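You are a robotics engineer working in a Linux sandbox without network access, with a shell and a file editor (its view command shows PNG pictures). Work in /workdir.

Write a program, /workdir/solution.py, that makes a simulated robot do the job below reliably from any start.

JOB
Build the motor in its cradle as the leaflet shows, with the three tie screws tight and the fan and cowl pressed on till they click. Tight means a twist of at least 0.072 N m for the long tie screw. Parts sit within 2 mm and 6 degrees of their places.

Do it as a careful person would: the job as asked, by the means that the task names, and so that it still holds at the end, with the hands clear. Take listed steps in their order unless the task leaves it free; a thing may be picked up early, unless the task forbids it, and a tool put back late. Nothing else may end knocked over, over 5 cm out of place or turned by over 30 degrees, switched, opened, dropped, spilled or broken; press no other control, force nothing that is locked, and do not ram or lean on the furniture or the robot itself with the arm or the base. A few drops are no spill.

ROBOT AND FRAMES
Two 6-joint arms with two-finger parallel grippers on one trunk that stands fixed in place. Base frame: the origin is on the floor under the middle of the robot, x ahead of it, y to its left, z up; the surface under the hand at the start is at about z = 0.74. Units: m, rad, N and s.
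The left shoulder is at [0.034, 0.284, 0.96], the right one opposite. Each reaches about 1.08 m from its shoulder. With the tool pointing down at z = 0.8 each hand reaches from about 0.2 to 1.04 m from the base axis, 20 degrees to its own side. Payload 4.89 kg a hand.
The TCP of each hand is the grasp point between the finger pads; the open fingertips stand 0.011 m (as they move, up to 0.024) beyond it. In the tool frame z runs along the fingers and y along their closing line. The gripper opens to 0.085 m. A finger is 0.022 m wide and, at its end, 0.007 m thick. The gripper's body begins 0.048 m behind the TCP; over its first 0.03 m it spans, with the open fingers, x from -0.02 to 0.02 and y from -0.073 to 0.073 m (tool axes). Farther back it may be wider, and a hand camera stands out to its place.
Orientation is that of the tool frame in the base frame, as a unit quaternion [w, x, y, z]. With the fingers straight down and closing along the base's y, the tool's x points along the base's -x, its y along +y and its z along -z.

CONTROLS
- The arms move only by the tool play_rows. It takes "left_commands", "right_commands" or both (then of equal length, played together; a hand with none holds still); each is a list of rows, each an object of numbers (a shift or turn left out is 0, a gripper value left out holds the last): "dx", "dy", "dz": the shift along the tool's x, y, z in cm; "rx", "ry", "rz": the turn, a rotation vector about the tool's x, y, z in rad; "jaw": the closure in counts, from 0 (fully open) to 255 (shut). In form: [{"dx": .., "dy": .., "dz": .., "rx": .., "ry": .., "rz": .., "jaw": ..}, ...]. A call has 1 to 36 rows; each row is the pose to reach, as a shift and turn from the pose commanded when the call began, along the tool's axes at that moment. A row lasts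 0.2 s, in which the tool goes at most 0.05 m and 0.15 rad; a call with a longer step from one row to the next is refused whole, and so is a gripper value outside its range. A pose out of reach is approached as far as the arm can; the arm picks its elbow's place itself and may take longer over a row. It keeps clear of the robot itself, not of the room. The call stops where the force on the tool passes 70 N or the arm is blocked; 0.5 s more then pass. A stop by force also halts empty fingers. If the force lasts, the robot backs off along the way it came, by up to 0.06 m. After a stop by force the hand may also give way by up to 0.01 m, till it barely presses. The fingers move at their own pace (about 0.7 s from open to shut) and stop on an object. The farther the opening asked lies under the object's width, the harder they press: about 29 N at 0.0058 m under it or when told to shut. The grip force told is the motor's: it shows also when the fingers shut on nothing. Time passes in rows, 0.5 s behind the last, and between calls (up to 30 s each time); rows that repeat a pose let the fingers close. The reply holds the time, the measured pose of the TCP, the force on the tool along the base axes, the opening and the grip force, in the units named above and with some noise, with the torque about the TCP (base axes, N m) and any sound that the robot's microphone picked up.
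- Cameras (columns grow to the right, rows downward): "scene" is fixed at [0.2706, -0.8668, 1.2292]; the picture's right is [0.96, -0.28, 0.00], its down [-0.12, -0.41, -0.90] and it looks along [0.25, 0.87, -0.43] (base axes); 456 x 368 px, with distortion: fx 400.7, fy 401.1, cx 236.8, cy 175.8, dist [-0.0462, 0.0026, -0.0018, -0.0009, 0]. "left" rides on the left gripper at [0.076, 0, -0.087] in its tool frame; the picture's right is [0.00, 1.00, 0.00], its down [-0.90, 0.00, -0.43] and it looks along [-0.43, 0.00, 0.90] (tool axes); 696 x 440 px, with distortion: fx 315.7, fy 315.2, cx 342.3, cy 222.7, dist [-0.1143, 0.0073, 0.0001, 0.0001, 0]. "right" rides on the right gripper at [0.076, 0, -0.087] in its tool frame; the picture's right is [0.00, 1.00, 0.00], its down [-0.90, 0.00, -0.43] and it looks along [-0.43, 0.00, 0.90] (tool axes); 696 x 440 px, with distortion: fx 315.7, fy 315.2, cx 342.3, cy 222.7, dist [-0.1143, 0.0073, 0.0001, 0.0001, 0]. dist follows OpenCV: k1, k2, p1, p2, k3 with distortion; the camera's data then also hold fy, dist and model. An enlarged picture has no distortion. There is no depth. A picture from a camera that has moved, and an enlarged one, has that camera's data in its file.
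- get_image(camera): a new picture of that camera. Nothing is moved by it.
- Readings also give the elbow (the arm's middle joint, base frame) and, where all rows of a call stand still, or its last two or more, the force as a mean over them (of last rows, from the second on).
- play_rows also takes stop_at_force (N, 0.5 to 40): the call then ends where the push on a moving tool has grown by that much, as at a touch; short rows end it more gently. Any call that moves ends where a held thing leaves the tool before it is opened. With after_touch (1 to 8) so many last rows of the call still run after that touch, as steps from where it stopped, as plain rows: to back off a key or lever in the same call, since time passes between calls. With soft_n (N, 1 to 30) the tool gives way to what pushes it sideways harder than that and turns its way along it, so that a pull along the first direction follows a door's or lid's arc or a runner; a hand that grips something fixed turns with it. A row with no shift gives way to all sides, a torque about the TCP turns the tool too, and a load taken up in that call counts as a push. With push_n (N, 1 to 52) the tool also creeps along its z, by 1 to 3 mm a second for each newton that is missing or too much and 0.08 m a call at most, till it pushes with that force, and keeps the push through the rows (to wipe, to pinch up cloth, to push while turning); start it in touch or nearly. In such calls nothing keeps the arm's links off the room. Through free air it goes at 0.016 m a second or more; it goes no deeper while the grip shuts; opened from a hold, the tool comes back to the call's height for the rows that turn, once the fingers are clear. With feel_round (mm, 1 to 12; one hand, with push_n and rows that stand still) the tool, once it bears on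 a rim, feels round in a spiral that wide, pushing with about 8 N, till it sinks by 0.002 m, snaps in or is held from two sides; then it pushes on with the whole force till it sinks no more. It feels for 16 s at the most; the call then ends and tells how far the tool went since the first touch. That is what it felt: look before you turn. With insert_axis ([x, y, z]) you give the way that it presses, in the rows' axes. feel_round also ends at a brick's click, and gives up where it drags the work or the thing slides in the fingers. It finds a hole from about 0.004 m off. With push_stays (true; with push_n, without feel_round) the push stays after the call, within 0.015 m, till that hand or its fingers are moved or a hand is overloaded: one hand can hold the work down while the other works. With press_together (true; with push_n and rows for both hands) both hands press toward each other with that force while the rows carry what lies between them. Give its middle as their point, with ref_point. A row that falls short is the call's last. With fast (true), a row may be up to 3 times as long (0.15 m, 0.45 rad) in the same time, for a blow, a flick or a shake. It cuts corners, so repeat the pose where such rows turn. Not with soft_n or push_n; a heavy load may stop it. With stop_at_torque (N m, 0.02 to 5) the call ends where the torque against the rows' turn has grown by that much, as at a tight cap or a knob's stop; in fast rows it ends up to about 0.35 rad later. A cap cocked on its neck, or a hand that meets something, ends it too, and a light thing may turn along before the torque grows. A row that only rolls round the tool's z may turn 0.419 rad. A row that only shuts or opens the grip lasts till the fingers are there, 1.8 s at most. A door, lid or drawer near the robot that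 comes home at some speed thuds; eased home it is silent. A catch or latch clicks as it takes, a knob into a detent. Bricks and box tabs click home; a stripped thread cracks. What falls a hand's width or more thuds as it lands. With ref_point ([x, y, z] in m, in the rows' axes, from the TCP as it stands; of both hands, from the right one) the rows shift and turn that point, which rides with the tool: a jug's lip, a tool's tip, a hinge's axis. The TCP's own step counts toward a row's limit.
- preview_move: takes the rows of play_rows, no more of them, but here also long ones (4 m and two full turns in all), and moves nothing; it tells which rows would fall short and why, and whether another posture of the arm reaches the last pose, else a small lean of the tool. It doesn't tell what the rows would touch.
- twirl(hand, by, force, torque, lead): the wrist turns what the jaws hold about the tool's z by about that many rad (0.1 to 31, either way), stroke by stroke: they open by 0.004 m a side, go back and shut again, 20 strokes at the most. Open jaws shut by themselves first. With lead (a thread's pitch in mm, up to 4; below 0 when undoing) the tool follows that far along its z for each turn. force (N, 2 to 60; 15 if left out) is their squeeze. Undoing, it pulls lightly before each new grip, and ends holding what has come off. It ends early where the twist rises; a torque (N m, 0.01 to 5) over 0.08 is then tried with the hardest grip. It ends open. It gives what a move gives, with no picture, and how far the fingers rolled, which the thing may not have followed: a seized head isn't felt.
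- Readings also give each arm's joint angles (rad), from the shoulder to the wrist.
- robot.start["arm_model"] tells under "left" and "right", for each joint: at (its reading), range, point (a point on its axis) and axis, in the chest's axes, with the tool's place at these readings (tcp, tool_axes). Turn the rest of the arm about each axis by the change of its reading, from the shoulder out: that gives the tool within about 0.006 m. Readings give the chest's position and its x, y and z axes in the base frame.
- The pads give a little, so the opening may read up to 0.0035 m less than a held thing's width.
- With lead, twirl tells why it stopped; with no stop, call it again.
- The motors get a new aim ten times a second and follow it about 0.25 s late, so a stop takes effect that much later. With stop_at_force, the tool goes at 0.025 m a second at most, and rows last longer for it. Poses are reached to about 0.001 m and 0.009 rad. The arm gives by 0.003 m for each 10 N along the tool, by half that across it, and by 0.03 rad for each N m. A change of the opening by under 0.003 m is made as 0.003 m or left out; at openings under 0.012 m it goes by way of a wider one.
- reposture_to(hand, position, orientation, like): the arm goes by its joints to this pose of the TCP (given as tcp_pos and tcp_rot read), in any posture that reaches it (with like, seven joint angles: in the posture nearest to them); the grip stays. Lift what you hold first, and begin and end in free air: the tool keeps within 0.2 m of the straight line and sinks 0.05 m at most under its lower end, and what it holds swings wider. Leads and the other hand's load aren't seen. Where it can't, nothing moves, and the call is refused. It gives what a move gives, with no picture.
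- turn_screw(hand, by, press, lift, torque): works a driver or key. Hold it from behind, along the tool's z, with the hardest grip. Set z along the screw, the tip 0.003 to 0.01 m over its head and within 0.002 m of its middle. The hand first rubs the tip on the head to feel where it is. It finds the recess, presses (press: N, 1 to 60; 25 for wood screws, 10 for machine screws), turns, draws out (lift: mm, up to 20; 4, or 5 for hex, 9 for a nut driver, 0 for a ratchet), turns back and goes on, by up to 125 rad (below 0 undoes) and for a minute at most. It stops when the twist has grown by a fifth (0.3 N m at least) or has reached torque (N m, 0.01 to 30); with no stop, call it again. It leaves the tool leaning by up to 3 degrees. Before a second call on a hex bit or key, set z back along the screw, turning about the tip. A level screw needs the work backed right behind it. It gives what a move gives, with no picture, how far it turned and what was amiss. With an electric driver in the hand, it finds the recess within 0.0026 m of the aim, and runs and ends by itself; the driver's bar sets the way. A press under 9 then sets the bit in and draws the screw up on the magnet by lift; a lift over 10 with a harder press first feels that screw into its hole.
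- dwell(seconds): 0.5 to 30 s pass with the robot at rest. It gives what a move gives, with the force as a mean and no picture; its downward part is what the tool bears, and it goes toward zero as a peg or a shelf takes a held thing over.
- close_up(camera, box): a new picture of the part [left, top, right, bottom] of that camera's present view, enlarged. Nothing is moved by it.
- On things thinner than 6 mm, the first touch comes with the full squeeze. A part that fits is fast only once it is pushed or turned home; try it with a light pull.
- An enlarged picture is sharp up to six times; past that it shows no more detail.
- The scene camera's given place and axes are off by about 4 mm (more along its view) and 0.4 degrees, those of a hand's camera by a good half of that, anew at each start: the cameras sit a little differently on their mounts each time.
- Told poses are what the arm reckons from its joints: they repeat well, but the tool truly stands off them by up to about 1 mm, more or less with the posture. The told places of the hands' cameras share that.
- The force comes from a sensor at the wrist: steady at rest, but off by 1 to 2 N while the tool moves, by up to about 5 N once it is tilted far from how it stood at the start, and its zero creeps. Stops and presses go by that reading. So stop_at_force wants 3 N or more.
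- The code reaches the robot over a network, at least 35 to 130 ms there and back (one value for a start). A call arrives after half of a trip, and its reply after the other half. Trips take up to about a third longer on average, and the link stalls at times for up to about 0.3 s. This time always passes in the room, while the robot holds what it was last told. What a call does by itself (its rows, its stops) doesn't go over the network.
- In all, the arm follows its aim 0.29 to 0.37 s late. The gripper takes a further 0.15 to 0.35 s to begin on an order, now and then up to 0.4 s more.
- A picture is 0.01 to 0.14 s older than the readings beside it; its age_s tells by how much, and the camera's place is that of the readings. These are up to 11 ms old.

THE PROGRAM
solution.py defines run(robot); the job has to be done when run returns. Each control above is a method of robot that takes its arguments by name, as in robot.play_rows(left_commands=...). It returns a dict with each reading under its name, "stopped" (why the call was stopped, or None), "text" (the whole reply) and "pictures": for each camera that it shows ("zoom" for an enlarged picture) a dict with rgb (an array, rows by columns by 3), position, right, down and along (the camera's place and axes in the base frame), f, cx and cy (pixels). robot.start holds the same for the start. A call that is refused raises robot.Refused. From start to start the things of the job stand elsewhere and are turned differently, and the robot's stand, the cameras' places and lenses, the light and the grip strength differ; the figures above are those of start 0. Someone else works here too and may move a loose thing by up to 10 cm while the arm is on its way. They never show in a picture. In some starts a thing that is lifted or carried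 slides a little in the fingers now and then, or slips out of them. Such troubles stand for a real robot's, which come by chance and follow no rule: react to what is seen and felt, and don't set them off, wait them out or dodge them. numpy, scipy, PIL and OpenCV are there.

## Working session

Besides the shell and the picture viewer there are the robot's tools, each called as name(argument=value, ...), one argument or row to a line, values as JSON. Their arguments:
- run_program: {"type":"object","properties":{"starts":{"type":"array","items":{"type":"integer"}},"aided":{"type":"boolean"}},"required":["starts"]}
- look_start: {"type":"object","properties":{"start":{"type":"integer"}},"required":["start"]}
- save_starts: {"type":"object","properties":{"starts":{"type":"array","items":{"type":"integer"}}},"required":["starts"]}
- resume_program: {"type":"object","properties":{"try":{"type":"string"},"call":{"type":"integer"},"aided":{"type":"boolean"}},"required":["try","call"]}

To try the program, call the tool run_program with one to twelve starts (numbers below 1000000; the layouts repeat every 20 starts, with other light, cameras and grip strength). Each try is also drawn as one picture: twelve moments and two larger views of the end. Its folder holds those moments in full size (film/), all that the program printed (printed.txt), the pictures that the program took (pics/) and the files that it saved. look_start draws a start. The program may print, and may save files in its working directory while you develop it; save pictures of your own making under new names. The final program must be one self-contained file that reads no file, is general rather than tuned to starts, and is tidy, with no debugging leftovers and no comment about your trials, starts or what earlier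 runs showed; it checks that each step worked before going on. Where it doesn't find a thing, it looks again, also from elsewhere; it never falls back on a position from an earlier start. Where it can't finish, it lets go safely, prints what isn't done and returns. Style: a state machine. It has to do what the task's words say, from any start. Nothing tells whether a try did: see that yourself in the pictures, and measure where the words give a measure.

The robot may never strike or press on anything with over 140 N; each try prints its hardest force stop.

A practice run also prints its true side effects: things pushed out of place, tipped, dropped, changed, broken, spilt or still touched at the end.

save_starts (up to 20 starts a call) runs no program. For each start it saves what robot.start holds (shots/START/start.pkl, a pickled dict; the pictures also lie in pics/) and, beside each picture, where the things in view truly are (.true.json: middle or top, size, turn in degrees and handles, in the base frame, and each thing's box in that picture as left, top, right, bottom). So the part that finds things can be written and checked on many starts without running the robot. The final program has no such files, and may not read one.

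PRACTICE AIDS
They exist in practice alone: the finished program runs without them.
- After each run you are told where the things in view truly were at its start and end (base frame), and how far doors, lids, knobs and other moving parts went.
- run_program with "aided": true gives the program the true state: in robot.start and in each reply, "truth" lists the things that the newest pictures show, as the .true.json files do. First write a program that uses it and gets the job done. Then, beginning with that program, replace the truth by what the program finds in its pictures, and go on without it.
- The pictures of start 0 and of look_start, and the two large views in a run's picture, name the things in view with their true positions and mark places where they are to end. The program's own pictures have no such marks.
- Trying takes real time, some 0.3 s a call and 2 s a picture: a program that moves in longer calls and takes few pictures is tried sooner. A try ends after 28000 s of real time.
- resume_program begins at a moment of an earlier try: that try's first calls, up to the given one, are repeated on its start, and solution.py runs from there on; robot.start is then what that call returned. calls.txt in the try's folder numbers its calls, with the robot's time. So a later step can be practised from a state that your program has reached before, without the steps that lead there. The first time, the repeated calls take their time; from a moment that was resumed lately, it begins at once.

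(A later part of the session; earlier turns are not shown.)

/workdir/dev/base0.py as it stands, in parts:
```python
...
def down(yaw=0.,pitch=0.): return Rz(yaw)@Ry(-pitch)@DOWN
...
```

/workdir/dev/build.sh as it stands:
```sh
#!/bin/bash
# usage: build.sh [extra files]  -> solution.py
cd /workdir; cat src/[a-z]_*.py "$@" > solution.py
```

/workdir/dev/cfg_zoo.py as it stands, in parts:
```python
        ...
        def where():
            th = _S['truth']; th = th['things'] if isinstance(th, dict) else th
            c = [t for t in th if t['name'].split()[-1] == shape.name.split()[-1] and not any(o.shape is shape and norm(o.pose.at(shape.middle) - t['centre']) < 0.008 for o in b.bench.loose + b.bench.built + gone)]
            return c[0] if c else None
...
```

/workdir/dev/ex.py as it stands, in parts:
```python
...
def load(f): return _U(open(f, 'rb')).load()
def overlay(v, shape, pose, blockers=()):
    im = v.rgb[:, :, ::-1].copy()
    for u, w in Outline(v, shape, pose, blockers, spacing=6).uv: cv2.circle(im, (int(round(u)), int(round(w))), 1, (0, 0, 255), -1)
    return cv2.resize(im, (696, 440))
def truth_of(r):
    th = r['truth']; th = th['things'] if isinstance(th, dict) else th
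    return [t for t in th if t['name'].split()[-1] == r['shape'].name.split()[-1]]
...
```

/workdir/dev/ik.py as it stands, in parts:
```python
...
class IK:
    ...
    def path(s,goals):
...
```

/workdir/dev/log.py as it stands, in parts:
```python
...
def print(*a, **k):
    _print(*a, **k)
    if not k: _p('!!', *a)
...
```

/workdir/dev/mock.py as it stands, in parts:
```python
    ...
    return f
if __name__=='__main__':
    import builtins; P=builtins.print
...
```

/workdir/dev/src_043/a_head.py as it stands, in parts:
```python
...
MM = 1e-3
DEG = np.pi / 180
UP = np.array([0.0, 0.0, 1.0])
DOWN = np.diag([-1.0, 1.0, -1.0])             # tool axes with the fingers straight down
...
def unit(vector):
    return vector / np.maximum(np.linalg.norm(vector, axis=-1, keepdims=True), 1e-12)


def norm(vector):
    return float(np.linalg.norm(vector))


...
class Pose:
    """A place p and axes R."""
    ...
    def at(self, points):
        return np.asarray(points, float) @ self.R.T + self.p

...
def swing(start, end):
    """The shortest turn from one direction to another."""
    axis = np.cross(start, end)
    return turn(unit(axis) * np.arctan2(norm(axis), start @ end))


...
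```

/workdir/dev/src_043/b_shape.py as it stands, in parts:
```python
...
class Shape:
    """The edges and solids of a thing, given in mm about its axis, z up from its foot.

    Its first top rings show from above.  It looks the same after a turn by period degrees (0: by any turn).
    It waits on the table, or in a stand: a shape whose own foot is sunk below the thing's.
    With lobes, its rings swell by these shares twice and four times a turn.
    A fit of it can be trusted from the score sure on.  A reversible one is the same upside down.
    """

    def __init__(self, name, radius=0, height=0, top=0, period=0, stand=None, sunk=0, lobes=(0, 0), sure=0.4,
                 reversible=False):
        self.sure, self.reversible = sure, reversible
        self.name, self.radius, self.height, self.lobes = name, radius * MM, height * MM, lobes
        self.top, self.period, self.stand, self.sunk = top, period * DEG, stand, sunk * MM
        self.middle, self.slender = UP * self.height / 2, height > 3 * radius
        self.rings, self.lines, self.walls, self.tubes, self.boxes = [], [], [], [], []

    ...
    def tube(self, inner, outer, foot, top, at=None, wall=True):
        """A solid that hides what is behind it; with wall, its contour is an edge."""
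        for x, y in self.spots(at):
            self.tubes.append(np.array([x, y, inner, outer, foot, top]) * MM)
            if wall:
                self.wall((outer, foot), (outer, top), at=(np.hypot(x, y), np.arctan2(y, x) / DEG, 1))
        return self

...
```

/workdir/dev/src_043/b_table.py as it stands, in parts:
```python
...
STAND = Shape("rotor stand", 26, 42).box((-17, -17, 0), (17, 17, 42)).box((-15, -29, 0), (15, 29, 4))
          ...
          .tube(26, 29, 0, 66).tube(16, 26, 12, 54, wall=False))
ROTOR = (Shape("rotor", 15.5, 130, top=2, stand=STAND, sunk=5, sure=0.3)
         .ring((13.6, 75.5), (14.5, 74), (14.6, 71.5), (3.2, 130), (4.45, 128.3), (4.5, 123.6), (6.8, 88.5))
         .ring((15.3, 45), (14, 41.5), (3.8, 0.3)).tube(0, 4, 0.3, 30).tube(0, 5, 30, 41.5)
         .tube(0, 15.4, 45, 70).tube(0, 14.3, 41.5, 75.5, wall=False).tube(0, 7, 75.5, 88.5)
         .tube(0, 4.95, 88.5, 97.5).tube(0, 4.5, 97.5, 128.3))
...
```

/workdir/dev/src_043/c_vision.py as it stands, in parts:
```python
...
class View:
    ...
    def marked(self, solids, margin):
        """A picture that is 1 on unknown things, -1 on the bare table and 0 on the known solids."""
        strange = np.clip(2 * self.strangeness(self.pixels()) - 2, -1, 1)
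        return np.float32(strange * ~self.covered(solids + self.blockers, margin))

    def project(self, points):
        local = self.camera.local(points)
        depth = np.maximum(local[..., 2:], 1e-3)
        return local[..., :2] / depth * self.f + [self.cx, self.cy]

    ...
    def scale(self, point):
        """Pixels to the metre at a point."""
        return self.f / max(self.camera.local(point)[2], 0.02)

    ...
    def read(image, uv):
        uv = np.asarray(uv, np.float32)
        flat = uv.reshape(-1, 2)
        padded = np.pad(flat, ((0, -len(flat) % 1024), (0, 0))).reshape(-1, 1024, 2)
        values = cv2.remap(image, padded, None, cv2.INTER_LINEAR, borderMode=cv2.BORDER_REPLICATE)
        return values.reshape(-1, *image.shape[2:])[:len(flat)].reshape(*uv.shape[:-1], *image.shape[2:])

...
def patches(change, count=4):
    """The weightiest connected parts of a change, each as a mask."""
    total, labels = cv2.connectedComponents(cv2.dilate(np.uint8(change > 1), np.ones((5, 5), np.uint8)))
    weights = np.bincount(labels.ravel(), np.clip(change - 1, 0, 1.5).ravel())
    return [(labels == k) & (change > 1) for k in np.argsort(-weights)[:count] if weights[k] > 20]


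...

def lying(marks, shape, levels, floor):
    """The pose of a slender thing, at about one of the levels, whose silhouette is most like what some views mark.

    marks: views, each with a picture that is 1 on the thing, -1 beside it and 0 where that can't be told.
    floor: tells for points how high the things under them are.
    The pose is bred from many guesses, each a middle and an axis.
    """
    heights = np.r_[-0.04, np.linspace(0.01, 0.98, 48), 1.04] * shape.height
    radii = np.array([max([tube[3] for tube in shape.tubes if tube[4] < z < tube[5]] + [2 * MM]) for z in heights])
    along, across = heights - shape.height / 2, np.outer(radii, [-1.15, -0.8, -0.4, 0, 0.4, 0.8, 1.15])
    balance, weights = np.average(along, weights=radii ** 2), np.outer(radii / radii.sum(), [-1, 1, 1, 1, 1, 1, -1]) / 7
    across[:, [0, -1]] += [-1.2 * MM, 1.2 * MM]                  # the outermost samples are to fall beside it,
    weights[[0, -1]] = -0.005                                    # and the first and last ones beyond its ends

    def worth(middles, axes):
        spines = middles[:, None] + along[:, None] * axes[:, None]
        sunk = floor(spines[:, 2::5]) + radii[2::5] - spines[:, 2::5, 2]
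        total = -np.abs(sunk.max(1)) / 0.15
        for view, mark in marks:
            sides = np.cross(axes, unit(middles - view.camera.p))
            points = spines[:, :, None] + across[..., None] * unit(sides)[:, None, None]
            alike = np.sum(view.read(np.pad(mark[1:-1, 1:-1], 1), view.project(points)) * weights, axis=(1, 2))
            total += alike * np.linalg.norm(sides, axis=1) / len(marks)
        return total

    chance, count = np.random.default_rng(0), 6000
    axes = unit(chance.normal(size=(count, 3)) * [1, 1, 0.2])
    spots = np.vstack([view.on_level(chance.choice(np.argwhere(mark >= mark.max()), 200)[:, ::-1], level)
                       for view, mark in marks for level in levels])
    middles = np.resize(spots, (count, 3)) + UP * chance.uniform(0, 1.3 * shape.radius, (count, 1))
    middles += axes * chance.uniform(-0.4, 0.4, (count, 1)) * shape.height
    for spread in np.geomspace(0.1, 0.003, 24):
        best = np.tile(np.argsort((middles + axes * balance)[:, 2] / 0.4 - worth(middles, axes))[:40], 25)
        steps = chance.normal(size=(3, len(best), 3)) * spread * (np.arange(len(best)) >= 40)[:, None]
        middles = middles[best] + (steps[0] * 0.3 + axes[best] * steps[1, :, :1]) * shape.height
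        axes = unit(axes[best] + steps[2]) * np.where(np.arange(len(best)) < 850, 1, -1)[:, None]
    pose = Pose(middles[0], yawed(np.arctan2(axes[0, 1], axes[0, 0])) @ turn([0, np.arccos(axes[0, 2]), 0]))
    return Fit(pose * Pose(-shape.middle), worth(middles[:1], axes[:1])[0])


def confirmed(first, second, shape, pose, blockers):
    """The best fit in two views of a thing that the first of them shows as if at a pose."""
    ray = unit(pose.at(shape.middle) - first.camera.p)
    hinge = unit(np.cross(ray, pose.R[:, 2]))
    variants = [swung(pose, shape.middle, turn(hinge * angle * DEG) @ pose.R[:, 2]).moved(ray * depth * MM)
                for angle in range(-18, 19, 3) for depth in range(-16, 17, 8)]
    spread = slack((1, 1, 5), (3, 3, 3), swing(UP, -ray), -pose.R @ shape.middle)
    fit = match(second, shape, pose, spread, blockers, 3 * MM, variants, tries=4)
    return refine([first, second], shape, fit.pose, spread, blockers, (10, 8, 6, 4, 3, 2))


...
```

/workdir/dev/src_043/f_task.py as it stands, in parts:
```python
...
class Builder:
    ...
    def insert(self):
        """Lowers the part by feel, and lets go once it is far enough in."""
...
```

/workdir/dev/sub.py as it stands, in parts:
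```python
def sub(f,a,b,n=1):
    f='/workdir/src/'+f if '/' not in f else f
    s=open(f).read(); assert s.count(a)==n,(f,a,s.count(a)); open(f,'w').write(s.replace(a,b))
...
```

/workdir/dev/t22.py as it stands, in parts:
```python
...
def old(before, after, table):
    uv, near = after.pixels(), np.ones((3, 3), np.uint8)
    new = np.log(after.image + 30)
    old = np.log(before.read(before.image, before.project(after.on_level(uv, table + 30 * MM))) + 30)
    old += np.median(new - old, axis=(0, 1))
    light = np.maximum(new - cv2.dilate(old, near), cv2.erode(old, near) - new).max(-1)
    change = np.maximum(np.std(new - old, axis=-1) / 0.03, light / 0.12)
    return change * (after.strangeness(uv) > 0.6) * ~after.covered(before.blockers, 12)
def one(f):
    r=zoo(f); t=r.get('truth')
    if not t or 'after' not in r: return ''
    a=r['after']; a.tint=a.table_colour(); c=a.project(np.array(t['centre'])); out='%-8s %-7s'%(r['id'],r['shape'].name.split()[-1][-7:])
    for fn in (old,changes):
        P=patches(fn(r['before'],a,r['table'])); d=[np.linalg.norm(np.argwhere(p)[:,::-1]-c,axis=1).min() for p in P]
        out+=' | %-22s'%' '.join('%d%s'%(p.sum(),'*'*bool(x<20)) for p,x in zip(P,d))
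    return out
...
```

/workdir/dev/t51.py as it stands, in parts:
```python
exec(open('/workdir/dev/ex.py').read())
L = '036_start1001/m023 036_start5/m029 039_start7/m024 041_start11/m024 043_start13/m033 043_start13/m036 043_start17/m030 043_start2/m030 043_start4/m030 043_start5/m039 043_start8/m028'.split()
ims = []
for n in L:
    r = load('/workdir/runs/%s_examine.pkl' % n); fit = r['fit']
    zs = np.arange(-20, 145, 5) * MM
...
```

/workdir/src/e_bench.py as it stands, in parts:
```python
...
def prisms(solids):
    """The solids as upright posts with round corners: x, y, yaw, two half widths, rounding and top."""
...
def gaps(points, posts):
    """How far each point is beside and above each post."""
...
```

View /workdir/v/a.png

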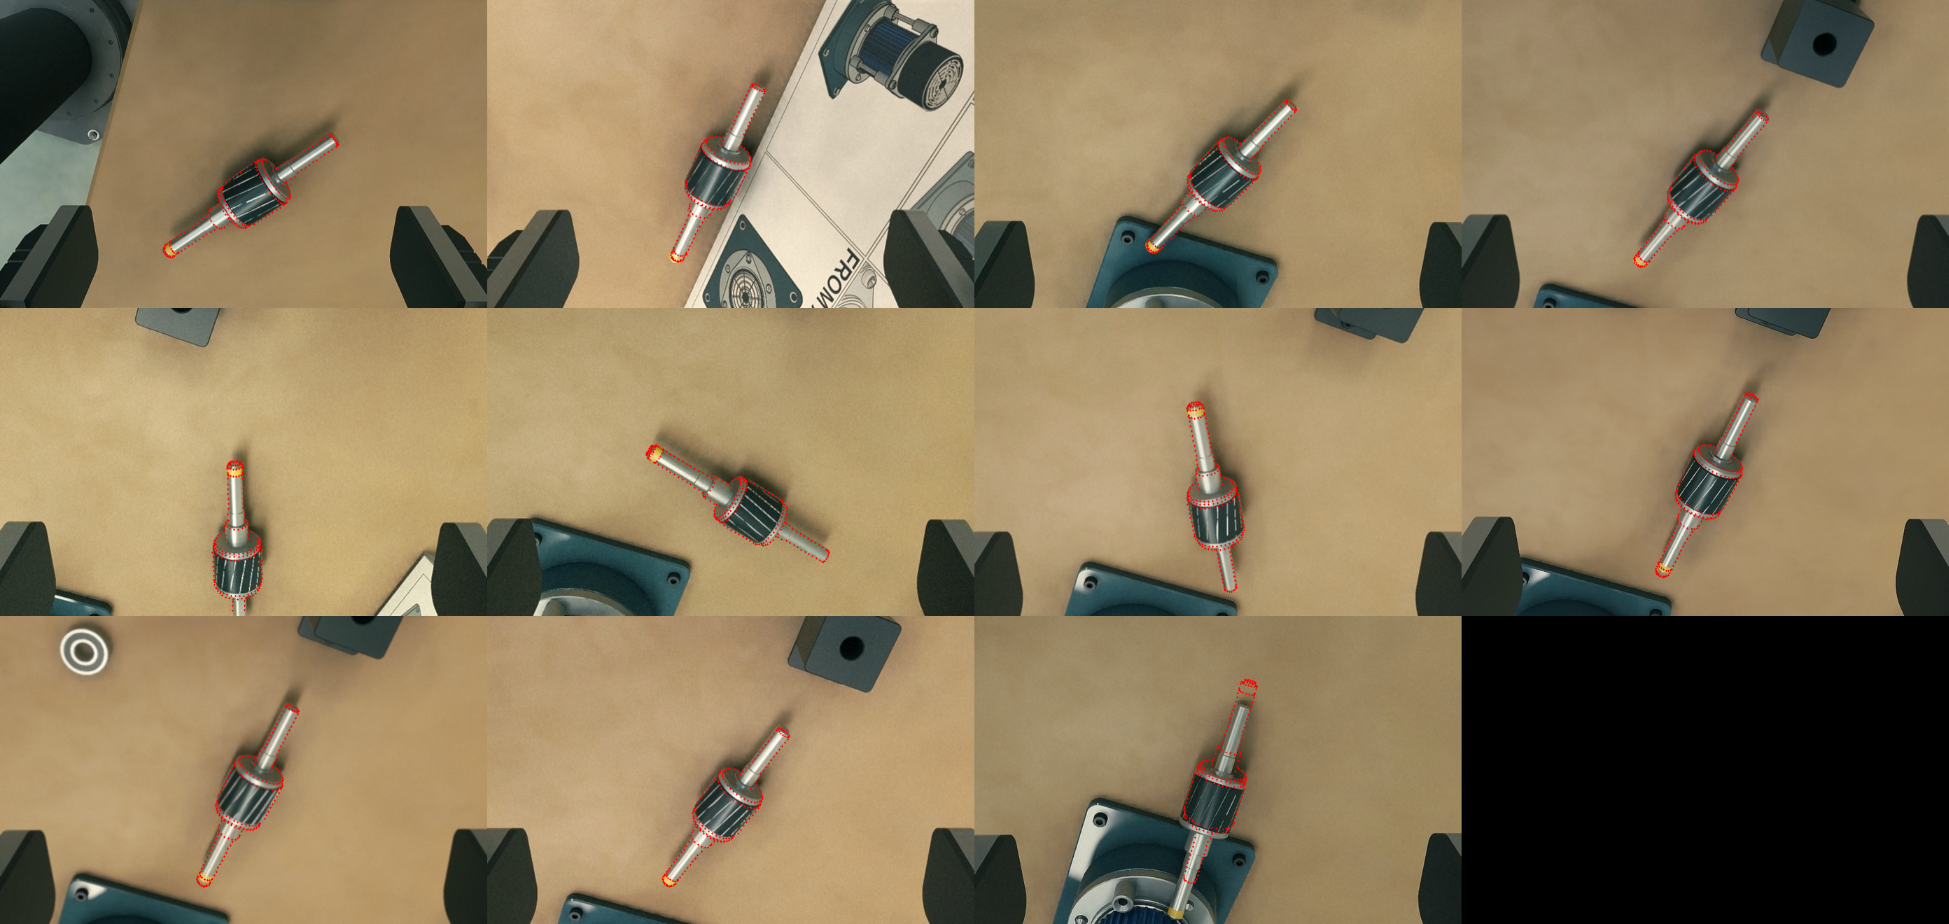

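```bash
cd /workdir; cat > dev/t52.py <<'E'
exec(open('/workdir/dev/ex.py').read())
import time
src = open('/workdir/src/c_vision.py').read()
a = src.index('def lying'); b = src.index('def confirmed')
exec(src[a:b].replace("    chance, count =", "    globals()['W'] = worth\n    chance, count ="))
def case(n):
    r = load('/workdir/runs/%s_examine.pkl' % n); fit, view, solids, shape = r['fit'], r['view'], r['solids'], r['shape']
    patch = patches(np.float32(r['change']), 3)[0]
    middle = fit.pose.at(shape.middle)
    marks = [(view, np.float32(np.where(patch, 1, np.minimum(view.marked(solids, 2), 0))))]
    marks += [(one, one.marked(solids, int(1.5 * MM * one.scale(middle)))) for one in r['views'][-2:]]
    posts = prisms(solids)
    def floor(points):
        beside = gaps(points.reshape(-1, 3), posts)[0]
        return np.where(beside < 0, posts[:, -1], 0.74).max(1).reshape(points.shape[:-1])
    return r, marks, floor
if __name__ == '__main__':
    r, marks, floor = case('043_start8/m028'); t = truth_of(r)[0]
    f = lying(marks, ROTOR, [0.74], floor); print(f.score, f.pose.R[:, 2], f.pose.at(ROTOR.middle))
    ax = -f.pose.R[:, 2]; ax = np.r_[unit(ax[:2]) * np.sin(69 * DEG), np.cos(69 * DEG)]
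    print(W(np.array([t['centre']]), ax[None]))
    ims = [cv2.resize(np.uint8(np.dstack([m] * 3) * 127 + 127), (696, 440)) for v, m in marks]
    pose = Pose(t['centre'], swing(UP, ax)) * Pose(-ROTOR.middle)
    cv2.imwrite('/workdir/v/a.png', np.vstack([np.hstack(ims), np.hstack([overlay(v, ROTOR, pose) for v, m in marks])]))
E
OMP_NUM_THREADS=1 python3 dev/t52.py
```

```text
0.6435318282497423 [-0.035  0.975 -0.221] [0.469 0.127 0.758]
[0.592]
```

View /workdir/v/a.png

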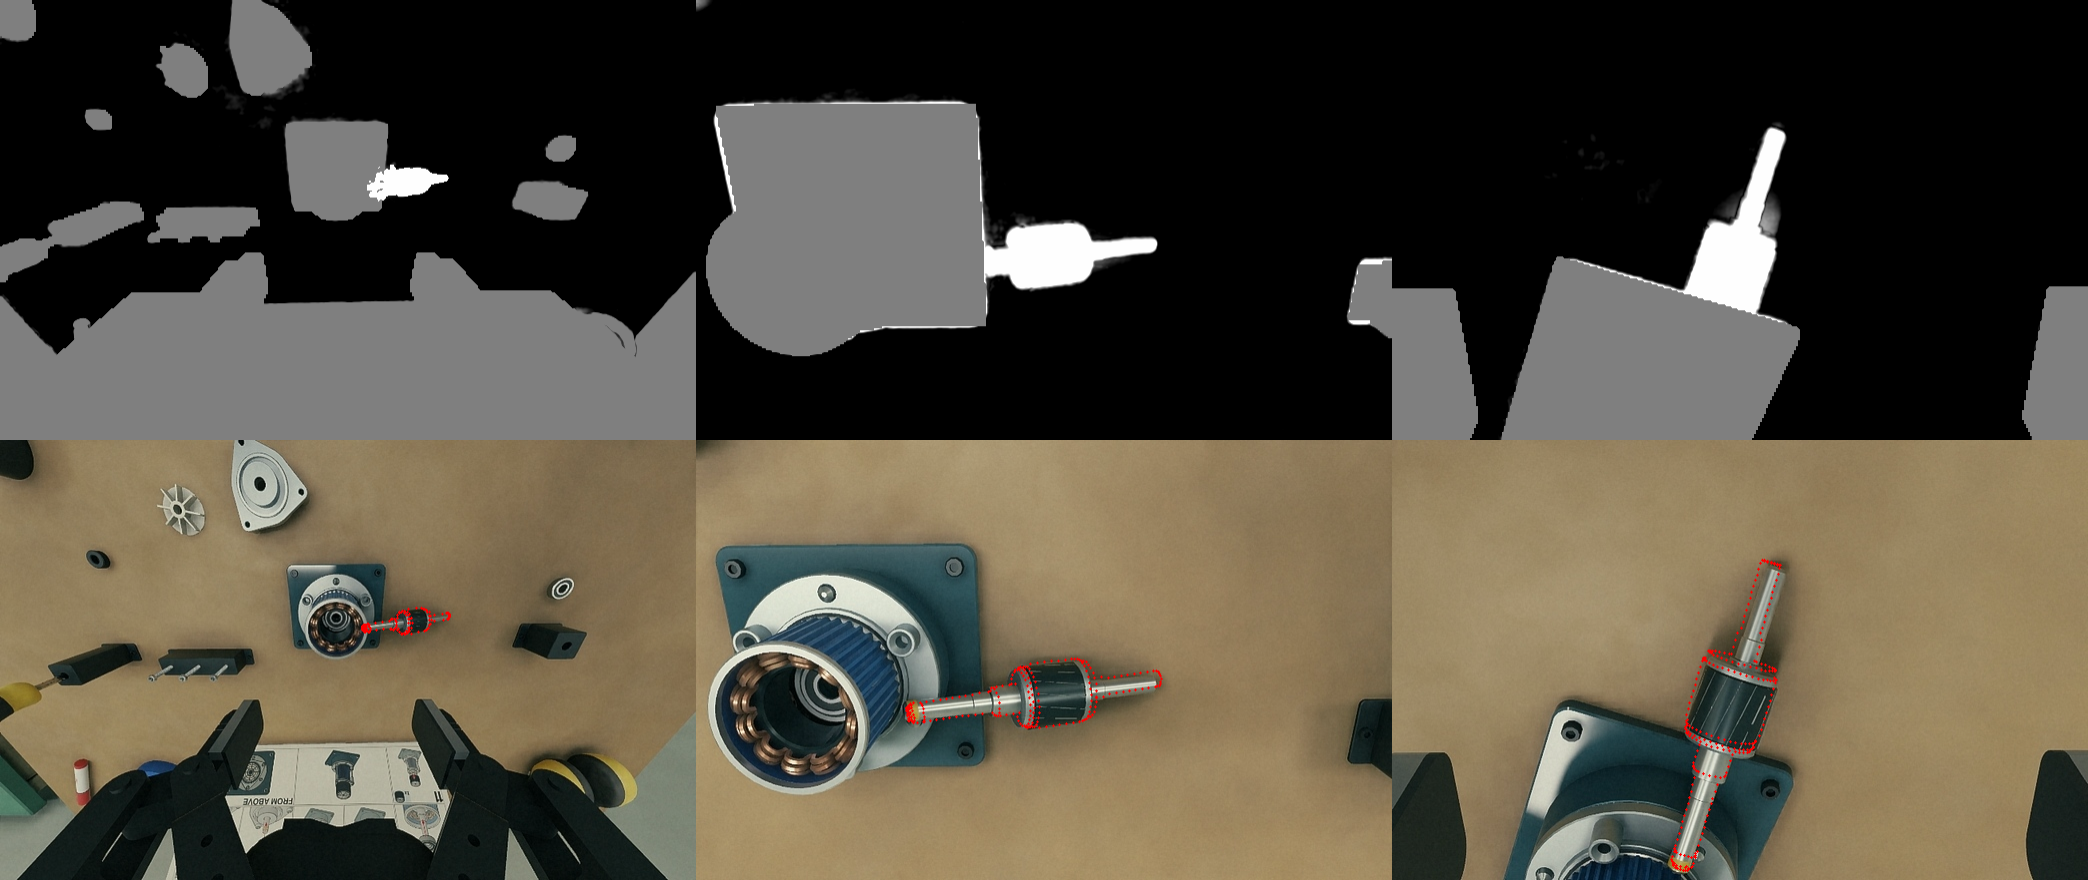

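```bash
cd /workdir; cat > dev/t53.py <<'E'
exec(open('/workdir/dev/ex.py').read())
import os, time
for kind in sys.argv[1:]:
  for f in sorted(glob.glob('/workdir/runs/*/m*_examine_%s.jpg' % kind)):
    p = f.replace('_%s.jpg' % kind, '.pkl')
    if not os.path.exists(p): continue
    try: r = load(p)
    except Exception as e: continue
    if not r.get('truth'): continue
    fit, shape, solids = r['fit'], r['shape'], r['solids']
    ts = truth_of(r)
    if not ts or fit.pose.tilt < 0.7 or len(r['views']) < 2: continue
    t = min(ts, key=lambda t: norm(fit.pose.at(shape.middle) - t['centre']))
    if norm(fit.pose.at(shape.middle) - t['centre']) > 0.03: continue
    heights = np.linspace(0.01, 0.98, 48) * shape.height
    radii = np.array([max([tube[3] for tube in shape.tubes if tube[4] < z < tube[5]] + [2 * MM]) for z in heights])
    bal = np.average(heights, weights=radii ** 2)
    out = []; t0 = time.time()
    for pose in (fit.pose, fit.pose * Pose(UP * 2 * bal, DOWN)):
        g = confirmed(*r['views'][-2:], shape, pose, solids)
        out.append('%.2f t%3.0f %s' % (g.score, g.pose.tilt / DEG, ((g.pose.at(shape.middle) - t['centre']) / MM).round()))
    print(p[14:-12], kind, '%.2f' % fit.score, 't%.0f' % (fit.pose.tilt / DEG), 'true', t['tilt'], ((fit.pose.at(shape.middle) - t['centre']) / MM).round(), '|', ' | '.join(out), '%.1fs' % (time.time() - t0))
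E
OMP_NUM_THREADS=1 python3 dev/t53.py rotor screw screwdriver
```

```text
036_start1001/m023 rotor 0.83 t90 true 90 [-1. -2. -0.] | 0.46 t 90 [-0. -2. -1.] | 0.19 t 90 [ 8.  7. -6.] 1.6s
036_start5/m029 rotor 0.70 t91 true 90 [ 0. -2. -4.] | 0.43 t 90 [-0. -1. -1.] | 0.26 t 92 [ 1.  9. -7.] 1.6s
036_start5/m068 rotor 0.16 t99 true 90 [-3. -1. -1.] | 0.00 t 87 [-1. -1. -1.] | 0.38 t 89 [-0. 13. -9.] 1.3s
036_start5/m083 rotor 0.15 t100 true 90 [-3. -2. -1.] | 0.00 t 92 [-2. -1. -0.] | 0.33 t 89 [  1.  12. -11.] 1.2s
039_start7/m024 rotor 0.73 t92 true 90 [ 1. -1. -0.] | 0.48 t 90 [ 1. -1. -1.] | 0.18 t 90 [ 6.  9. -6.] 1.7s
041_start11/m024 rotor 0.79 t92 true 90 [-1. -1. -0.] | 0.49 t 90 [-1. -1. -2.] | 0.24 t 90 [ 3.  9. -6.] 1.7s
043_start13/m033 rotor 0.64 t92 true 90 [-1. -0. -0.] | 0.40 t 89 [-1.  0. -1.] | 0.29 t 89 [  3. -12.  -0.] 1.5s
043_start13/m036 rotor 0.81 t90 true 90 [-1. -0.  0.] | 0.43 t 89 [-2. -0. -1.] | 0.27 t 90 [11. -2.  2.] 1.7s
043_start17/m030 rotor 0.89 t90 true 90 [ 0.  1. -0.] | 0.40 t 89 [ 0.  1. -2.] | 0.18 t 89 [ 6. -9.  0.] 1.7s
043_start2/m030 rotor 0.91 t87 true 90 [-1. -1. -0.] | 0.49 t 90 [-1. -1. -2.] | 0.28 t 90 [ 1.  9. -6.] 1.7s
043_start4/m030 rotor 0.91 t88 true 90 [ 0. -1.  0.] | 0.44 t 90 [ 0. -1. -2.] | 0.21 t 90 [ 2. 10. -7.] 1.7s
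043_start5/m039 rotor 0.86 t92 true 90 [-1. -2. -1.] | 0.46 t 90 [-1. -1. -2.] | 0.23 t 90 [ 3.  9. -6.] 1.7s
043_start8/m028 rotor 0.64 t98 true 69 [  2.  11. -11.] | 0.36 t112 [ 1. 10. -5.] | 0.25 t 70 [ 0. -0.  3.] 1.6s
036_start1001/m050 screw 0.69 t88 true 88 [-0.  0.  1.] | 0.33 t 91 [ 1.  1. -5.] | 0.27 t 91 [  4.   7. -10.] 1.0s
036_start1002/m053 screw 0.71 t84 true 88 [-1.  1.  3.] | 0.24 t 91 [-1.  0.  2.] | 0.19 t 88 [-0. -6. -7.] 1.1s
036_start1002/m056 screw 0.59 t88 true 88 [-1. -2.  0.] | 0.37 t 95 [-1.  0. -1.] | 0.20 t 86 [ 1. -8. -9.] 1.1s
036_start1002/m059 screw 0.63 t84 true 88 [-1. -0.  3.] | 0.36 t102 [-2.  0.  2.] | 0.22 t102 [  2.  -7. -12.] 1.1s
036_start1002/m062 screw 0.69 t84 true 88 [-0. -0.  3.] | 0.40 t 93 [-2.  0.  2.] | 0.15 t 97 [  4.  -6. -18.] 1.1s
036_start1006/m044 screw 0.62 t87 true 88 [-0.  2.  1.] | 0.28 t 89 [0. 2. 1.] | 0.21 t 96 [  4.   9. -16.] 1.0s
039_start1/m045 screw 0.68 t88 true 88 [-2. -0.  1.] | 0.27 t 91 [ 0. -1. -3.] | 0.27 t 92 [  3.   7. -20.] 1.0s
039_start1/m048 screw 0.74 t88 true 88 [-1.  1.  0.] | 0.22 t 93 [ 1.  1. -4.] | 0.17 t101 [  3.   8. -21.] 1.0s
039_start1/m056 screw 0.52 t83 true 80 [ 0. -1. -4.] | 0.25 t 92 [-1.  1. -6.] | 0.28 t 94 [  2.   7. -22.] 1.1s
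039_start1/m065 screw 0.29 t95 true 47 [  7.   4. -16.] | 0.17 t106 [  6.   5. -20.] | 0.13 t 89 [  3.  -1. -20.] 1.0s
039_start1/m068 screw 0.43 t79 true 80 [-1. -0. -0.] | 0.36 t 87 [  1.   1. -10.] | 0.26 t106 [ 3.  5. -3.] 1.1s
039_start1/m071 screw 0.48 t82 true 80 [-1. -1.  1.] | 0.26 t 78 [-1. -2.  2.] | 0.26 t102 [ 3.  6. -8.] 1.0s
039_start1/m083 screw 0.47 t79 true 80 [-1. -1.  1.] | 0.40 t 87 [ 1.  1. -8.] | 0.28 t100 [ 5.  5. -8.] 1.0s
039_start1/m095 screw 0.47 t79 true 80 [-1. -0.  1.] | 0.29 t 87 [-2.  1. -2.] | 0.29 t 98 [  5.   8. -16.] 1.0s
039_start1/m106 screw 0.46 t80 true 80 [-1. -1.  1.] | 0.30 t 87 [-2.  1. -2.] | 0.27 t 98 [  5.   8. -16.] 1.0s
039_start12/m048 screw 0.72 t88 true 88 [ 0. -1.  0.] | 0.22 t 91 [-0. -0.  0.] | 0.12 t 88 [-1. -9. 10.] 1.0s
039_start12/m059 screw 0.72 t87 true 88 [-1.  0.  2.] | 0.37 t 90 [-1. -1.  1.] | 0.33 t 92 [  0.   7. -10.] 1.0s
039_start12/m062 screw 0.65 t88 true 88 [ 1.  0. -2.] | 0.32 t 88 [-1. -1. -1.] | 0.25 t 91 [ -0.   5. -10.] 1.1s
039_start6/m045 screw 0.66 t87 true 88 [-0. -0.  1.] | 0.35 t 90 [ 2.  1. -6.] | 0.29 t 94 [  5.   8. -19.] 1.0s
039_start6/m048 screw 0.67 t88 true 88 [ 0. -0.  0.] | 0.32 t 90 [ 2.  0. -6.] | 0.32 t 95 [  5.   7. -11.] 1.0s
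039_start6/m051 screw 0.66 t88 true 88 [ 0. -0.  0.] | 0.36 t 87 [ 1. -2.  1.] | 0.30 t 95 [  4.   6. -10.] 1.0s
039_start6/m063 screw 0.65 t88 true 88 [0. 0. 0.] | 0.40 t 87 [ 2.  0. -4.] | 0.25 t 93 [  5.   8. -17.] 1.0s
039_start7/m050 screw 0.42 t95 true 79 [ 0. -2. -1.] | 0.31 t 96 [ 0. -2. -3.] | 0.24 t 85 [ -3. -10.  13.] 1.0s
039_start7/m054 screw 0.55 t99 true 100 [ 2. -1. -1.] | 0.48 t100 [ 1. -1. -1.] | 0.27 t 81 [ 11.   1. -14.] 1.0s
041_start1/m057 screw 0.71 t87 true 88 [-2.  0.  1.] | 0.39 t 89 [-2. -0. -0.] | 0.18 t 90 [ -1.   6. -10.] 1.1s
041_start1/m060 screw 0.70 t88 true 88 [-1. -0. -1.] | 0.23 t 88 [-2. -1. -1.] | 0.26 t 90 [-7. -1. -0.] 1.0s
041_start12/m052 screw 0.75 t88 true 88 [ 1. -2.  1.] | 0.30 t 89 [-0. -1. -0.] | 0.16 t 92 [ 0. -9. 11.] 1.0s
039_start7/m065 screwdriver 0.67 t86 true 32 [ 0. -3. -5.] | 0.50 t 84 [  3.  -2. -12.] | 0.23 t 89 [110.  17. -10.] 0.9s
039_start7/m068 screwdriver 0.74 t87 true 32 [ 2. -2. -4.] | 0.43 t 86 [ 2. -4. -8.] | 0.12 t 76 [105.  12.  -7.] 0.9s
039_start7/m071 screwdriver 0.74 t87 true 32 [ 3. -2. -4.] | 0.43 t 85 [ 2. -3. -8.] | 0.13 t 76 [105.  12.  -6.] 0.9s
039_start7/m074 screwdriver 0.73 t87 true 32 [ 3. -2. -4.] | 0.43 t 86 [ 2. -4. -8.] | 0.13 t 76 [105.  12.  -6.] 1.0s
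039_start7/m077 screwdriver 0.73 t87 true 32 [ 3. -2. -4.] | 0.42 t 86 [ 2. -3. -8.] | 0.11 t 76 [105.  11.  -7.] 1.0s
039_start7/m080 screwdriver 0.73 t87 true 32 [ 2. -2. -4.] | 0.43 t 86 [ 2. -3. -8.] | 0.14 t 75 [105.  12.  -6.] 1.0s
039_start7/m083 screwdriver 0.73 t87 true 32 [ 2. -2. -4.] | 0.43 t 85 [ 2. -3. -8.] | 0.12 t 76 [105.  11.  -7.] 0.9s
039_start7/m086 screwdriver 0.73 t87 true 32 [ 2. -2. -4.] | 0.44 t 86 [ 2. -4. -8.] | 0.13 t 76 [105.  11.  -7.] 0.9s
039_start7/m089 screwdriver 0.73 t87 true 32 [ 2. -2. -4.] | 0.43 t 86 [ 2. -4. -8.] | 0.10 t 76 [105.  11.  -7.] 0.9s
039_start7/m092 screwdriver 0.73 t87 true 32 [ 3. -2. -4.] | 0.43 t 86 [ 2. -3. -8.] | 0.13 t 76 [105.  12.  -7.] 1.0s
039_start7/m095 screwdriver 0.73 t87 true 32 [ 3. -2. -3.] | 0.36 t 87 [ 1.  0. -5.] | 0.12 t 76 [105.  11.  -7.] 1.0s
039_start7/m098 screwdriver 0.73 t87 true 32 [ 2. -2. -4.] | 0.42 t 86 [ 2. -4. -8.] | 0.10 t 76 [105.  11.  -8.] 1.0s
039_start7/m101 screwdriver 0.74 t87 true 29 [ 2. -1. -3.] | 0.36 t 85 [ 1. -1. -8.] | 0.14 t 75 [104.  14.  -6.] 0.9s
039_start7/m104 screwdriver 0.74 t86 true 29 [ 2. -2. -4.] | 0.36 t 85 [ 2. -1. -9.] | 0.14 t 76 [105.  14.  -7.] 0.9s
```

```bash
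cd /workdir; python3 - <<'E'
import sys; sys.path.insert(0, 'dev')
from sub import *
f = 'src/c_vision.py'
sub(f, '''    def project(self, points):''', '''    def yellow(self, margin):
        """A picture that is 1 within that many pixels of what is clearly yellower than the table."""
        shade = np.log((self.image + 8) / (self.tint + 8))
        return cv2.dilate(np.float32(shade[..., 1] - shade[..., 2] > 0.18), np.ones((2 * margin + 1,) * 2, np.uint8))

    def project(self, points):''')
sub(f, '''    weights[[0, -1]] = -0.005                                    # and the first and last ones beyond its ends
''', '''    weights[[0, -1]] = -0.005                                    # and the first and last ones beyond its ends
    yellows = [(view, view.yellow(int(2 * MM * view.f / 0.3))) for view, _ in marks if shape.band]
''')
sub(f, '''        return total

    chance''', '''        for view, yellow in yellows:
            total += 0.05 * view.read(yellow, view.project(middles + axes * (shape.band - shape.height / 2)))
        return total

    chance''')
sub(f, '''        middles = middles[best] + (steps[0] * 0.3 + axes[best] * steps[1, :, :1]) * shape.height
        axes = unit(axes[best] + steps[2]) * np.where(np.arange(len(best)) < 850, 1, -1)[:, None]
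''', '''        flips = (np.arange(len(best)) >= 850)[:, None]
        middles = middles[best] + (steps[0] * 0.3 + axes[best] * steps[1, :, :1]) * shape.height
        middles, axes = middles + 2 * balance * flips * axes[best], unit(axes[best] + steps[2]) * (1 - 2 * flips)
''')
f = 'src/b_shape.py'
sub(f, '''    A fit of it can be trusted from the score sure on.  A reversible one is the same upside down.
''', '''    A fit of it can be trusted from the score sure on.  A reversible one is the same upside down.
    With band, it has a yellow mark at that height.
''')
sub(f, '''                 reversible=False):
        self.sure, self.reversible = sure, reversible''', '''                 reversible=False, band=0):
        self.sure, self.reversible, self.band = sure, reversible, band * MM''')
sub('src/b_table.py', 'stand=STAND, sunk=5, sure=0.3)', 'stand=STAND, sunk=5, sure=0.3, band=126)')
E
cat > dev/t54.py <<'E'
exec(open('/workdir/dev/t52.py').read().split("if __name__")[0])
L = '036_start1001/m023 036_start5/m029 039_start7/m024 041_start11/m024 043_start13/m033 043_start13/m036 043_start17/m030 043_start2/m030 043_start4/m030 043_start5/m039 043_start8/m028 036_start1001/m050 036_start1002/m053 039_start1/m045 039_start1/m068 039_start6/m045 039_start7/m050 039_start7/m054 041_start1/m060 039_start7/m065'.split()
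for n in L:
    r, marks, floor = case(n); shape = r['shape']; old = r['fit']
    f = lying(marks, shape, [0.74], floor); t = min(truth_of(r), key=lambda t: norm(f.pose.at(shape.middle) - t['centre']))
    print(n, shape.name, '%.2f (%.2f)' % (f.score, old.score), 'tilt %.0f true %d' % (f.pose.tilt / DEG, t['tilt']), ((f.pose.at(shape.middle) - t['centre']) / MM).round(), 'dir %.2f' % (f.pose.R[:, 2] @ old.pose.R[:, 2]), [int(v.yellow(0).sum()) for v, m in marks])
E
OMP_NUM_THREADS=1 python3 dev/t54.py
```

```text
036_start1001/m023 rotor 0.98 (0.83) tilt 90 true 90 [-0. -1. -0.] dir 1.00 [2089, 181, 171]
036_start5/m029 rotor 0.79 (0.70) tilt 89 true 90 [ 0. -2. -4.] dir 1.00 [1938, 143, 131]
039_start7/m024 rotor 0.83 (0.73) tilt 92 true 90 [ 1. -1. -1.] dir 1.00 [2263, 152, 159]
041_start11/m024 rotor 0.88 (0.79) tilt 92 true 90 [-1. -1. -1.] dir 1.00 [1774, 141, 148]
043_start13/m033 rotor 0.77 (0.64) tilt 91 true 90 [-2.  2. -1.] dir 1.00 [2373, 180, 219]
043_start13/m036 rotor 0.91 (0.81) tilt 91 true 90 [-1. -0. -1.] dir 1.00 [2459, 191, 217]
043_start17/m030 rotor 1.03 (0.89) tilt 88 true 90 [ 0.  1. -0.] dir 1.00 [2158, 163, 155]
043_start2/m030 rotor 1.00 (0.91) tilt 87 true 90 [-1. -1. -0.] dir 1.00 [786, 163, 167]
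043_start4/m030 rotor 1.01 (0.91) tilt 88 true 90 [ 0. -1. -0.] dir 1.00 [816, 157, 166]
043_start5/m039 rotor 0.95 (0.86) tilt 92 true 90 [-1. -2. -1.] dir 1.00 [1969, 149, 156]
043_start8/m028 rotor 0.77 (0.64) tilt 72 true 69 [ 0. -1.  0.] dir -0.98 [2056, 159, 198]
036_start1001/m050 tie screw 0.69 (0.69) tilt 88 true 88 [-0.  0.  0.] dir 1.00 [2090, 0, 0]
036_start1002/m053 tie screw 0.72 (0.71) tilt 84 true 88 [-1. -0.  3.] dir 1.00 [1734, 0, 0]
039_start1/m045 tie screw 0.68 (0.68) tilt 88 true 88 [-2.  1.  0.] dir 1.00 [1776, 0, 0]
039_start1/m068 tie screw 0.44 (0.43) tilt 75 true 80 [-1.  1.  2.] dir 1.00 [1766, 0, 0]
039_start6/m045 tie screw 0.66 (0.66) tilt 87 true 88 [-0. -0.  1.] dir 1.00 [2106, 0, 0]
039_start7/m050 tie screw 0.43 (0.42) tilt 96 true 79 [ 0. -3. -1.] dir 1.00 [1674, 0, 0]
039_start7/m054 tie screw 0.56 (0.55) tilt 100 true 100 [ 2. -1. -1.] dir 1.00 [1722, 0, 0]
041_start1/m060 tie screw 0.70 (0.70) tilt 88 true 88 [-1. -0. -1.] dir 1.00 [1793, 0, 0]
039_start7/m065 screwdriver 0.64 (0.67) tilt 85 true 32 [ 0. -3. -5.] dir 1.00 [1178, 1719, 2226]
```

```bash
cd /workdir; for s in 5 15; do echo "--- $s"; awk '/== choose bearing/{exit} /INJECT/{p=1} p' runs/043_start$s/log.txt | grep -v '^  #' | cut -c1-200; done; ls runs/043_start15 | grep '^m0[01]' | grep jpg | tr '\n' ' '
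```

```text
--- 5
!! INJECT flange 0.25
     truth flange (371 154 12) yaw -95.0 tilt 0
!! the flange has slipped out of the fingers; trying again
    hold [ 0.6   0.   38.22] (-0.3 0.0)
== search flange  (call 51, t 110)
== choose flange  (call 55, t 114)
  preview every row is in reach
== sight flange  (call 56, t 114)
   fit m004 cradle score 0.84 at (453.9 25.3 -0.3) yaw -0.1 tilt (-0.1 -0.2) moved [ 0.11 -0.09 -0.14] dyaw 0.0 measure
== locate flange  (call 58, t 119)
   fit m005 flange score 0.73 at (369.8 153.6 -0.5) yaw -5.0 tilt (0.1 -0.1) moved [-0.11  0.14 -0.34] dyaw 0.2 measure
   fit m006 flange score 0.72 at (370.0 153.4 -0.4) yaw -4.9 tilt (0.1 -0.1) moved [ 0.18 -0.17  0.06] dyaw 0.0 measure
== grip flange  (call 62, t 125)
     truth flange (371 153 24) yaw -95.0 tilt 0
    hold [-0.07  0.   38.31] (-0.0 0.0)
== carry flange  (call 66, t 131)
     truth flange (405 108 17) yaw -107.0 tilt 10
!! the flange has slipped out of the fingers; trying again
    hold [-0.07  0.   38.31] (-0.0 0.0)
== search flange  (call 67, t 133)
== choose flange  (call 71, t 138)
  preview every row is in reach
== sight flange  (call 72, t 138)
   fit m007 cradle score 0.83 at (454.2 25.3 0.0) yaw -0.1 tilt (0.1 -0.1) moved [ 0.22 -0.    0.33] dyaw -0.0 measure
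== locate flange  (call 74, t 144)
   fit m008 flange score 0.34 at (404.1 106.5 0.3) yaw -15.3 tilt (-0.0 0.0) moved [ 0.99 -2.32  0.45] dyaw -0.4 measure
   fit m009 flange score 0.29 at (404.5 107.1 0.4) yaw -15.3 tilt (-0.0 0.0) moved [0.41 0.59 0.1 ] dyaw 0.0 measure
!! the flange isn't where it was; trying again
== search flange  (call 78, t 151)
== choose flange  (call 82, t 156)
  preview every row is in reach
== sight flange  (call 83, t 156)
   fit m010 cradle score 0.84 at (453.6 25.5 0.1) yaw -0.1 tilt (0.3 -0.1) moved [-0.56  0.23  0.05] dyaw -0.1 measure
== locate flange  (call 85, t 161)
   fit m011 flange score 0.34 at (404.2 106.4 0.3) yaw -15.4 tilt (-0.0 0.0) moved [ 0.74 -2.42  0.48] dyaw -0.5 measure
   fit m012 flange score 0.27 at (404.8 107.0 0.5) yaw -15.2 tilt (-0.0 0.0) moved [0.62 0.54 0.11] dyaw 0.2 measure
!! the flange isn't where it was; trying again
== search flange  (call 89, t 169)
== choose flange  (call 93, t 174)
  preview every row is in reach
== sight flange  (call 94, t 174)
   fit m013 cradle score 0.84 at (453.6 25.5 0.1) yaw -0.1 tilt (0.3 -0.1) moved [ 0.   -0.01  0.09] dyaw 0.0 measure
== locate flange  (call 96, t 179)
   fit m014 flange score 0.35 at (403.9 106.4 0.3) yaw -15.6 tilt (-0.0 0.0) moved [ 0.43 -2.43  0.46] dyaw -0.5 measure
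   fit m015 flange score 0.31 at (403.3 107.1 0.4) yaw -15.9 tilt (-0.0 0.1) moved [-0.64  0.72  0.1 ] dyaw -0.3 measure
== grip flange  (call 100, t 185)
     truth flange (403 107 17) yaw -107.0 tilt 10
     truth flange (403 107 28) yaw -107.0 tilt 10
    hold [-0.2   0.   41.57] (0.1 0.0)
== carry flange  (call 105, t 193)
     truth flange (454 25 83) yaw -91.0 tilt 9
   fit m016 flange score 0.27 at (453.2 24.4 67.1) yaw -0.2 tilt (-0.1 -0.1) moved [-0.75 -0.5   0.63] dyaw 0.1 <genexpr>
   fit m017 flange score 0.33 at (453.6 24.3 63.6) yaw -1.0 tilt (0.0 -0.3) moved [-0.38 -0.54 -2.84] dyaw -0.7 <genexpr>
    hold [-0.2   0.   41.57] (0.1 0.0)
== insert flange  (call 107, t 195)
     truth flange (453 26 76) yaw -91.0 tilt 9
     truth flange (454 26 52) yaw -90.0 tilt 5
     truth flange (453 26 77) yaw -90.0 tilt 5
!! the flange doesn't go in; trying again
    hold [-0.2   0.   41.57] (0.1 0.0)
== carry flange  (call 111, t 205)
     truth flange (453 26 83) yaw -90.0 tilt 5
   fit m018 flange score 0.41 at (453.0 25.2 66.7) yaw -0.0 tilt (-0.3 0.3) moved [-1.03 -0.1   0.6 ] dyaw 0.0 <genexpr>
   fit m019 flange score 0.43 at (452.9 25.5 67.4) yaw -0.2 tilt (-0.1 -0.1) moved [-1.15  0.21  1.31] dyaw -0.1 <genexpr>
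   fit m020 cradle score 0.43 at (454.0 25.1 0.3) yaw -0.1 tilt (0.4 -0.2) moved [ 0.42 -0.42  0.2 ] dyaw 0.0 measure
    hold [ 0.23 -0.94 40.96] (0.5 0.0)
== insert flange  (call 114, t 207)
     truth flange (454 26 76) yaw -90.0 tilt 4
     truth flange (455 25 43) yaw -90.0 tilt 0
== check flange  (call 118, t 219)
   fit m021 flange score 0.73 at (454.1 25.5 30.6) yaw -0.0 tilt (-0.2 0.0) moved [-0.23  0.9  -0.26] dyaw 0.0 measure
--- 15
!! INJECT flange 0.45
     truth flange (384 107 14) yaw -107.0 tilt 6
!! the flange has slipped out of the fingers; trying again
    hold [-0.01  0.   38.04] (0.2 0.0)
== search flange  (call 51, t 109)
== choose flange  (call 55, t 113)
  preview every row is in reach
== sight flange  (call 56, t 113)
   fit m004 cradle score 0.84 at (454.2 24.9 -0.0) yaw 0.0 tilt (-0.1 -0.2) moved [-0.23 -0.17 -0.2 ] dyaw 0.0 measure
== locate flange  (call 58, t 118)
   fit m005 flange score 0.43 at (383.0 106.3 0.5) yaw -17.1 tilt (-0.1 0.1) moved [ 0.49 -1.18  0.31] dyaw -0.3 measure
   fit m006 flange score 0.35 at (383.9 106.2 0.8) yaw -17.0 tilt (-0.2 0.1) moved [ 0.92 -0.1   0.31] dyaw 0.1 measure
!! the flange isn't where it was; trying again
== search flange  (call 62, t 124)
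== choose flange  (call 66, t 129)
  preview every row is in reach
== sight flange  (call 67, t 129)
   fit m007 cradle score 0.85 at (454.1 25.2 -0.1) yaw -0.0 tilt (-0.2 -0.2) moved [-0.    0.33 -0.11] dyaw -0.0 measure
== locate flange  (call 69, t 133)
   fit m008 flange score 0.43 at (383.0 106.4 0.4) yaw -17.1 tilt (-0.1 0.1) moved [ 0.56 -1.36  0.24] dyaw -0.1 measure
   fit m009 flange score 0.36 at (383.4 106.2 0.7) yaw -17.1 tilt (-0.2 0.1) moved [ 0.37 -0.18  0.3 ] dyaw 0.0 measure
== grip flange  (call 73, t 139)
     truth flange (384 106 26) yaw -107.0 tilt 6
    hold [ 0.12  0.   37.68] (-0.1 -0.0)
== carry flange  (call 77, t 145)
     truth flange (454 25 80) yaw -90.0 tilt 6
   fit m010 flange score 0.38 at (453.9 24.3 65.5) yaw 0.5 tilt (-0.1 0.6) moved [-0.02 -0.36 -0.89] dyaw 0.5 <genexpr>
   fit m011 flange score 0.40 at (454.1 24.4 64.8) yaw 3.3 tilt (-0.3 0.6) moved [ 0.26 -0.34 -1.58] dyaw 3.3 <genexpr>
    hold [ 0.12  0.   37.68] (-0.1 -0.0)
== insert flange  (call 79, t 148)
     truth flange (454 24 74) yaw -90.0 tilt 6
     truth flange (455 25 43) yaw -90.0 tilt 0
== check flange  (call 83, t 159)
   fit m012 flange score 0.72 at (454.0 24.6 30.9) yaw 0.0 tilt (0.0 -0.1) moved [-0.29 -0.28 -0.26] dyaw 0.3 measure
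m001_sight_cradle.jpg m002_locate_flange.jpg m003_locate_flange.jpg m004_sight_cradle.jpg m005_locate_flange.jpg m006_locate_flange.jpg m007_sight_cradle.jpg m008_locate_flange.jpg m009_locate_flange.jpg m010_carry_flange.jpg m011_carry_flange.jpg m012_check_flange.jpg m013_sight_flange.jpg m014_locate_bearing.jpg m015_locate_bearing.jpg m016_sight_flange.jpg m017_locate_bearing.jpg m018_locate_bearing.jpg m019_carry_bearing.jpg 
```

```bash
cd /workdir; cp -r src dev/src_044; cat > dev/cfg.py <<'E'
PLAN = {}
LIMIT = {None: 1500}
NO_TIGHTEN = []
KEEP_DRIVER = []
E
cat dev/inject.py; dev/build.sh dev/key_table.py dev/log.py dev/inject.py dev/cfg.py; python3 -c "import ast;ast.parse(open('solution.py').read())"; awk 'length>120 {print FILENAME": "FNR}' src/*.py
```

```text
RESUME = None
def STOP(b, name): return _S['t'] > LIMIT.get(START, LIMIT[None]) and not b.hold and not b.giver or (name == 'tighten' and START in NO_TIGHTEN)
def SETUP(b):
    """practice only: opens the fingers at a planned share of a carry or an insertion"""
    _p('START', START)
    plan = dict(PLAN.get(START, {}))
    if START in PLAN and 9 not in plan and START not in KEEP_DRIVER: b.todo = [s for s in b.todo if s.shape is not DRIVER]
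    play0 = Arm.play
    def play(arm, poses, jaw=None, **k):
        i = STEPS.index(b.step) if b.todo else -1
        if i in plan and b.hold and len(poses) > 3 and (_S['state'] in ('carry', 'aim_driver') if plan[i][0] == 'c' else _S['state'] == 'insert' and 'stop_at_force' in k):
            share = plan.pop(i)[1]; n = max(1, int(round(share * (len(poses) - 1))) + 1); _p('!! INJECT', b.step.shape.name, share)
            if 'stop_at_force' in k:
                play0(arm, poses[:n], jaw, **k); play0(arm, [arm.aim], jaw_count(min(b.grasp.width + 0.012, 0.085)))
            else:
                rows = arm.commands(poses[:n][:36])
                for r in rows[arm.side + '_commands'][-2:]: r['jaw'] = round(jaw_count(min(b.grasp.width + 0.016, 0.085)))
                arm.take(b.robot.play_rows(**rows)); arm.aim = arm.pose
            arm.rest(1.0); arm.stopped = 'the held thing left the tool'
            return False
        return play0(arm, poses, jaw, **k)
    Arm.play = play
    give_up0 = b.give_up
    def give_up(trouble):
        give_up0(trouble)
        if START in PLAN and b.todo and STEPS.index(b.step) >= 6 and not b.hold and len(b.todo) > 1:
            gone = b.todo.pop(0); _p('!! SKIP', gone.shape.name)
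            if gone.shape is SCREW: b.todo = [s for s in b.todo if s.shape is not DRIVER]
            b.bench.forget(b.thing); b.setbacks, b.bad_yaws, b.blanks, b.bad_grasps = 0, [], [], []
            b.survey = b.choose; b.run()
    b.give_up = give_up
```

```bash
cd /workdir; sed -i 's/None: 1500/None: 3600/' dev/cfg.py; dev/build.sh dev/key_table.py dev/log.py dev/inject.py dev/cfg.py; tail -5 solution.py
```

```text
    b.give_up = give_up
PLAN = {}
LIMIT = {None: 3600}
NO_TIGHTEN = []
KEEP_DRIVER = []
```

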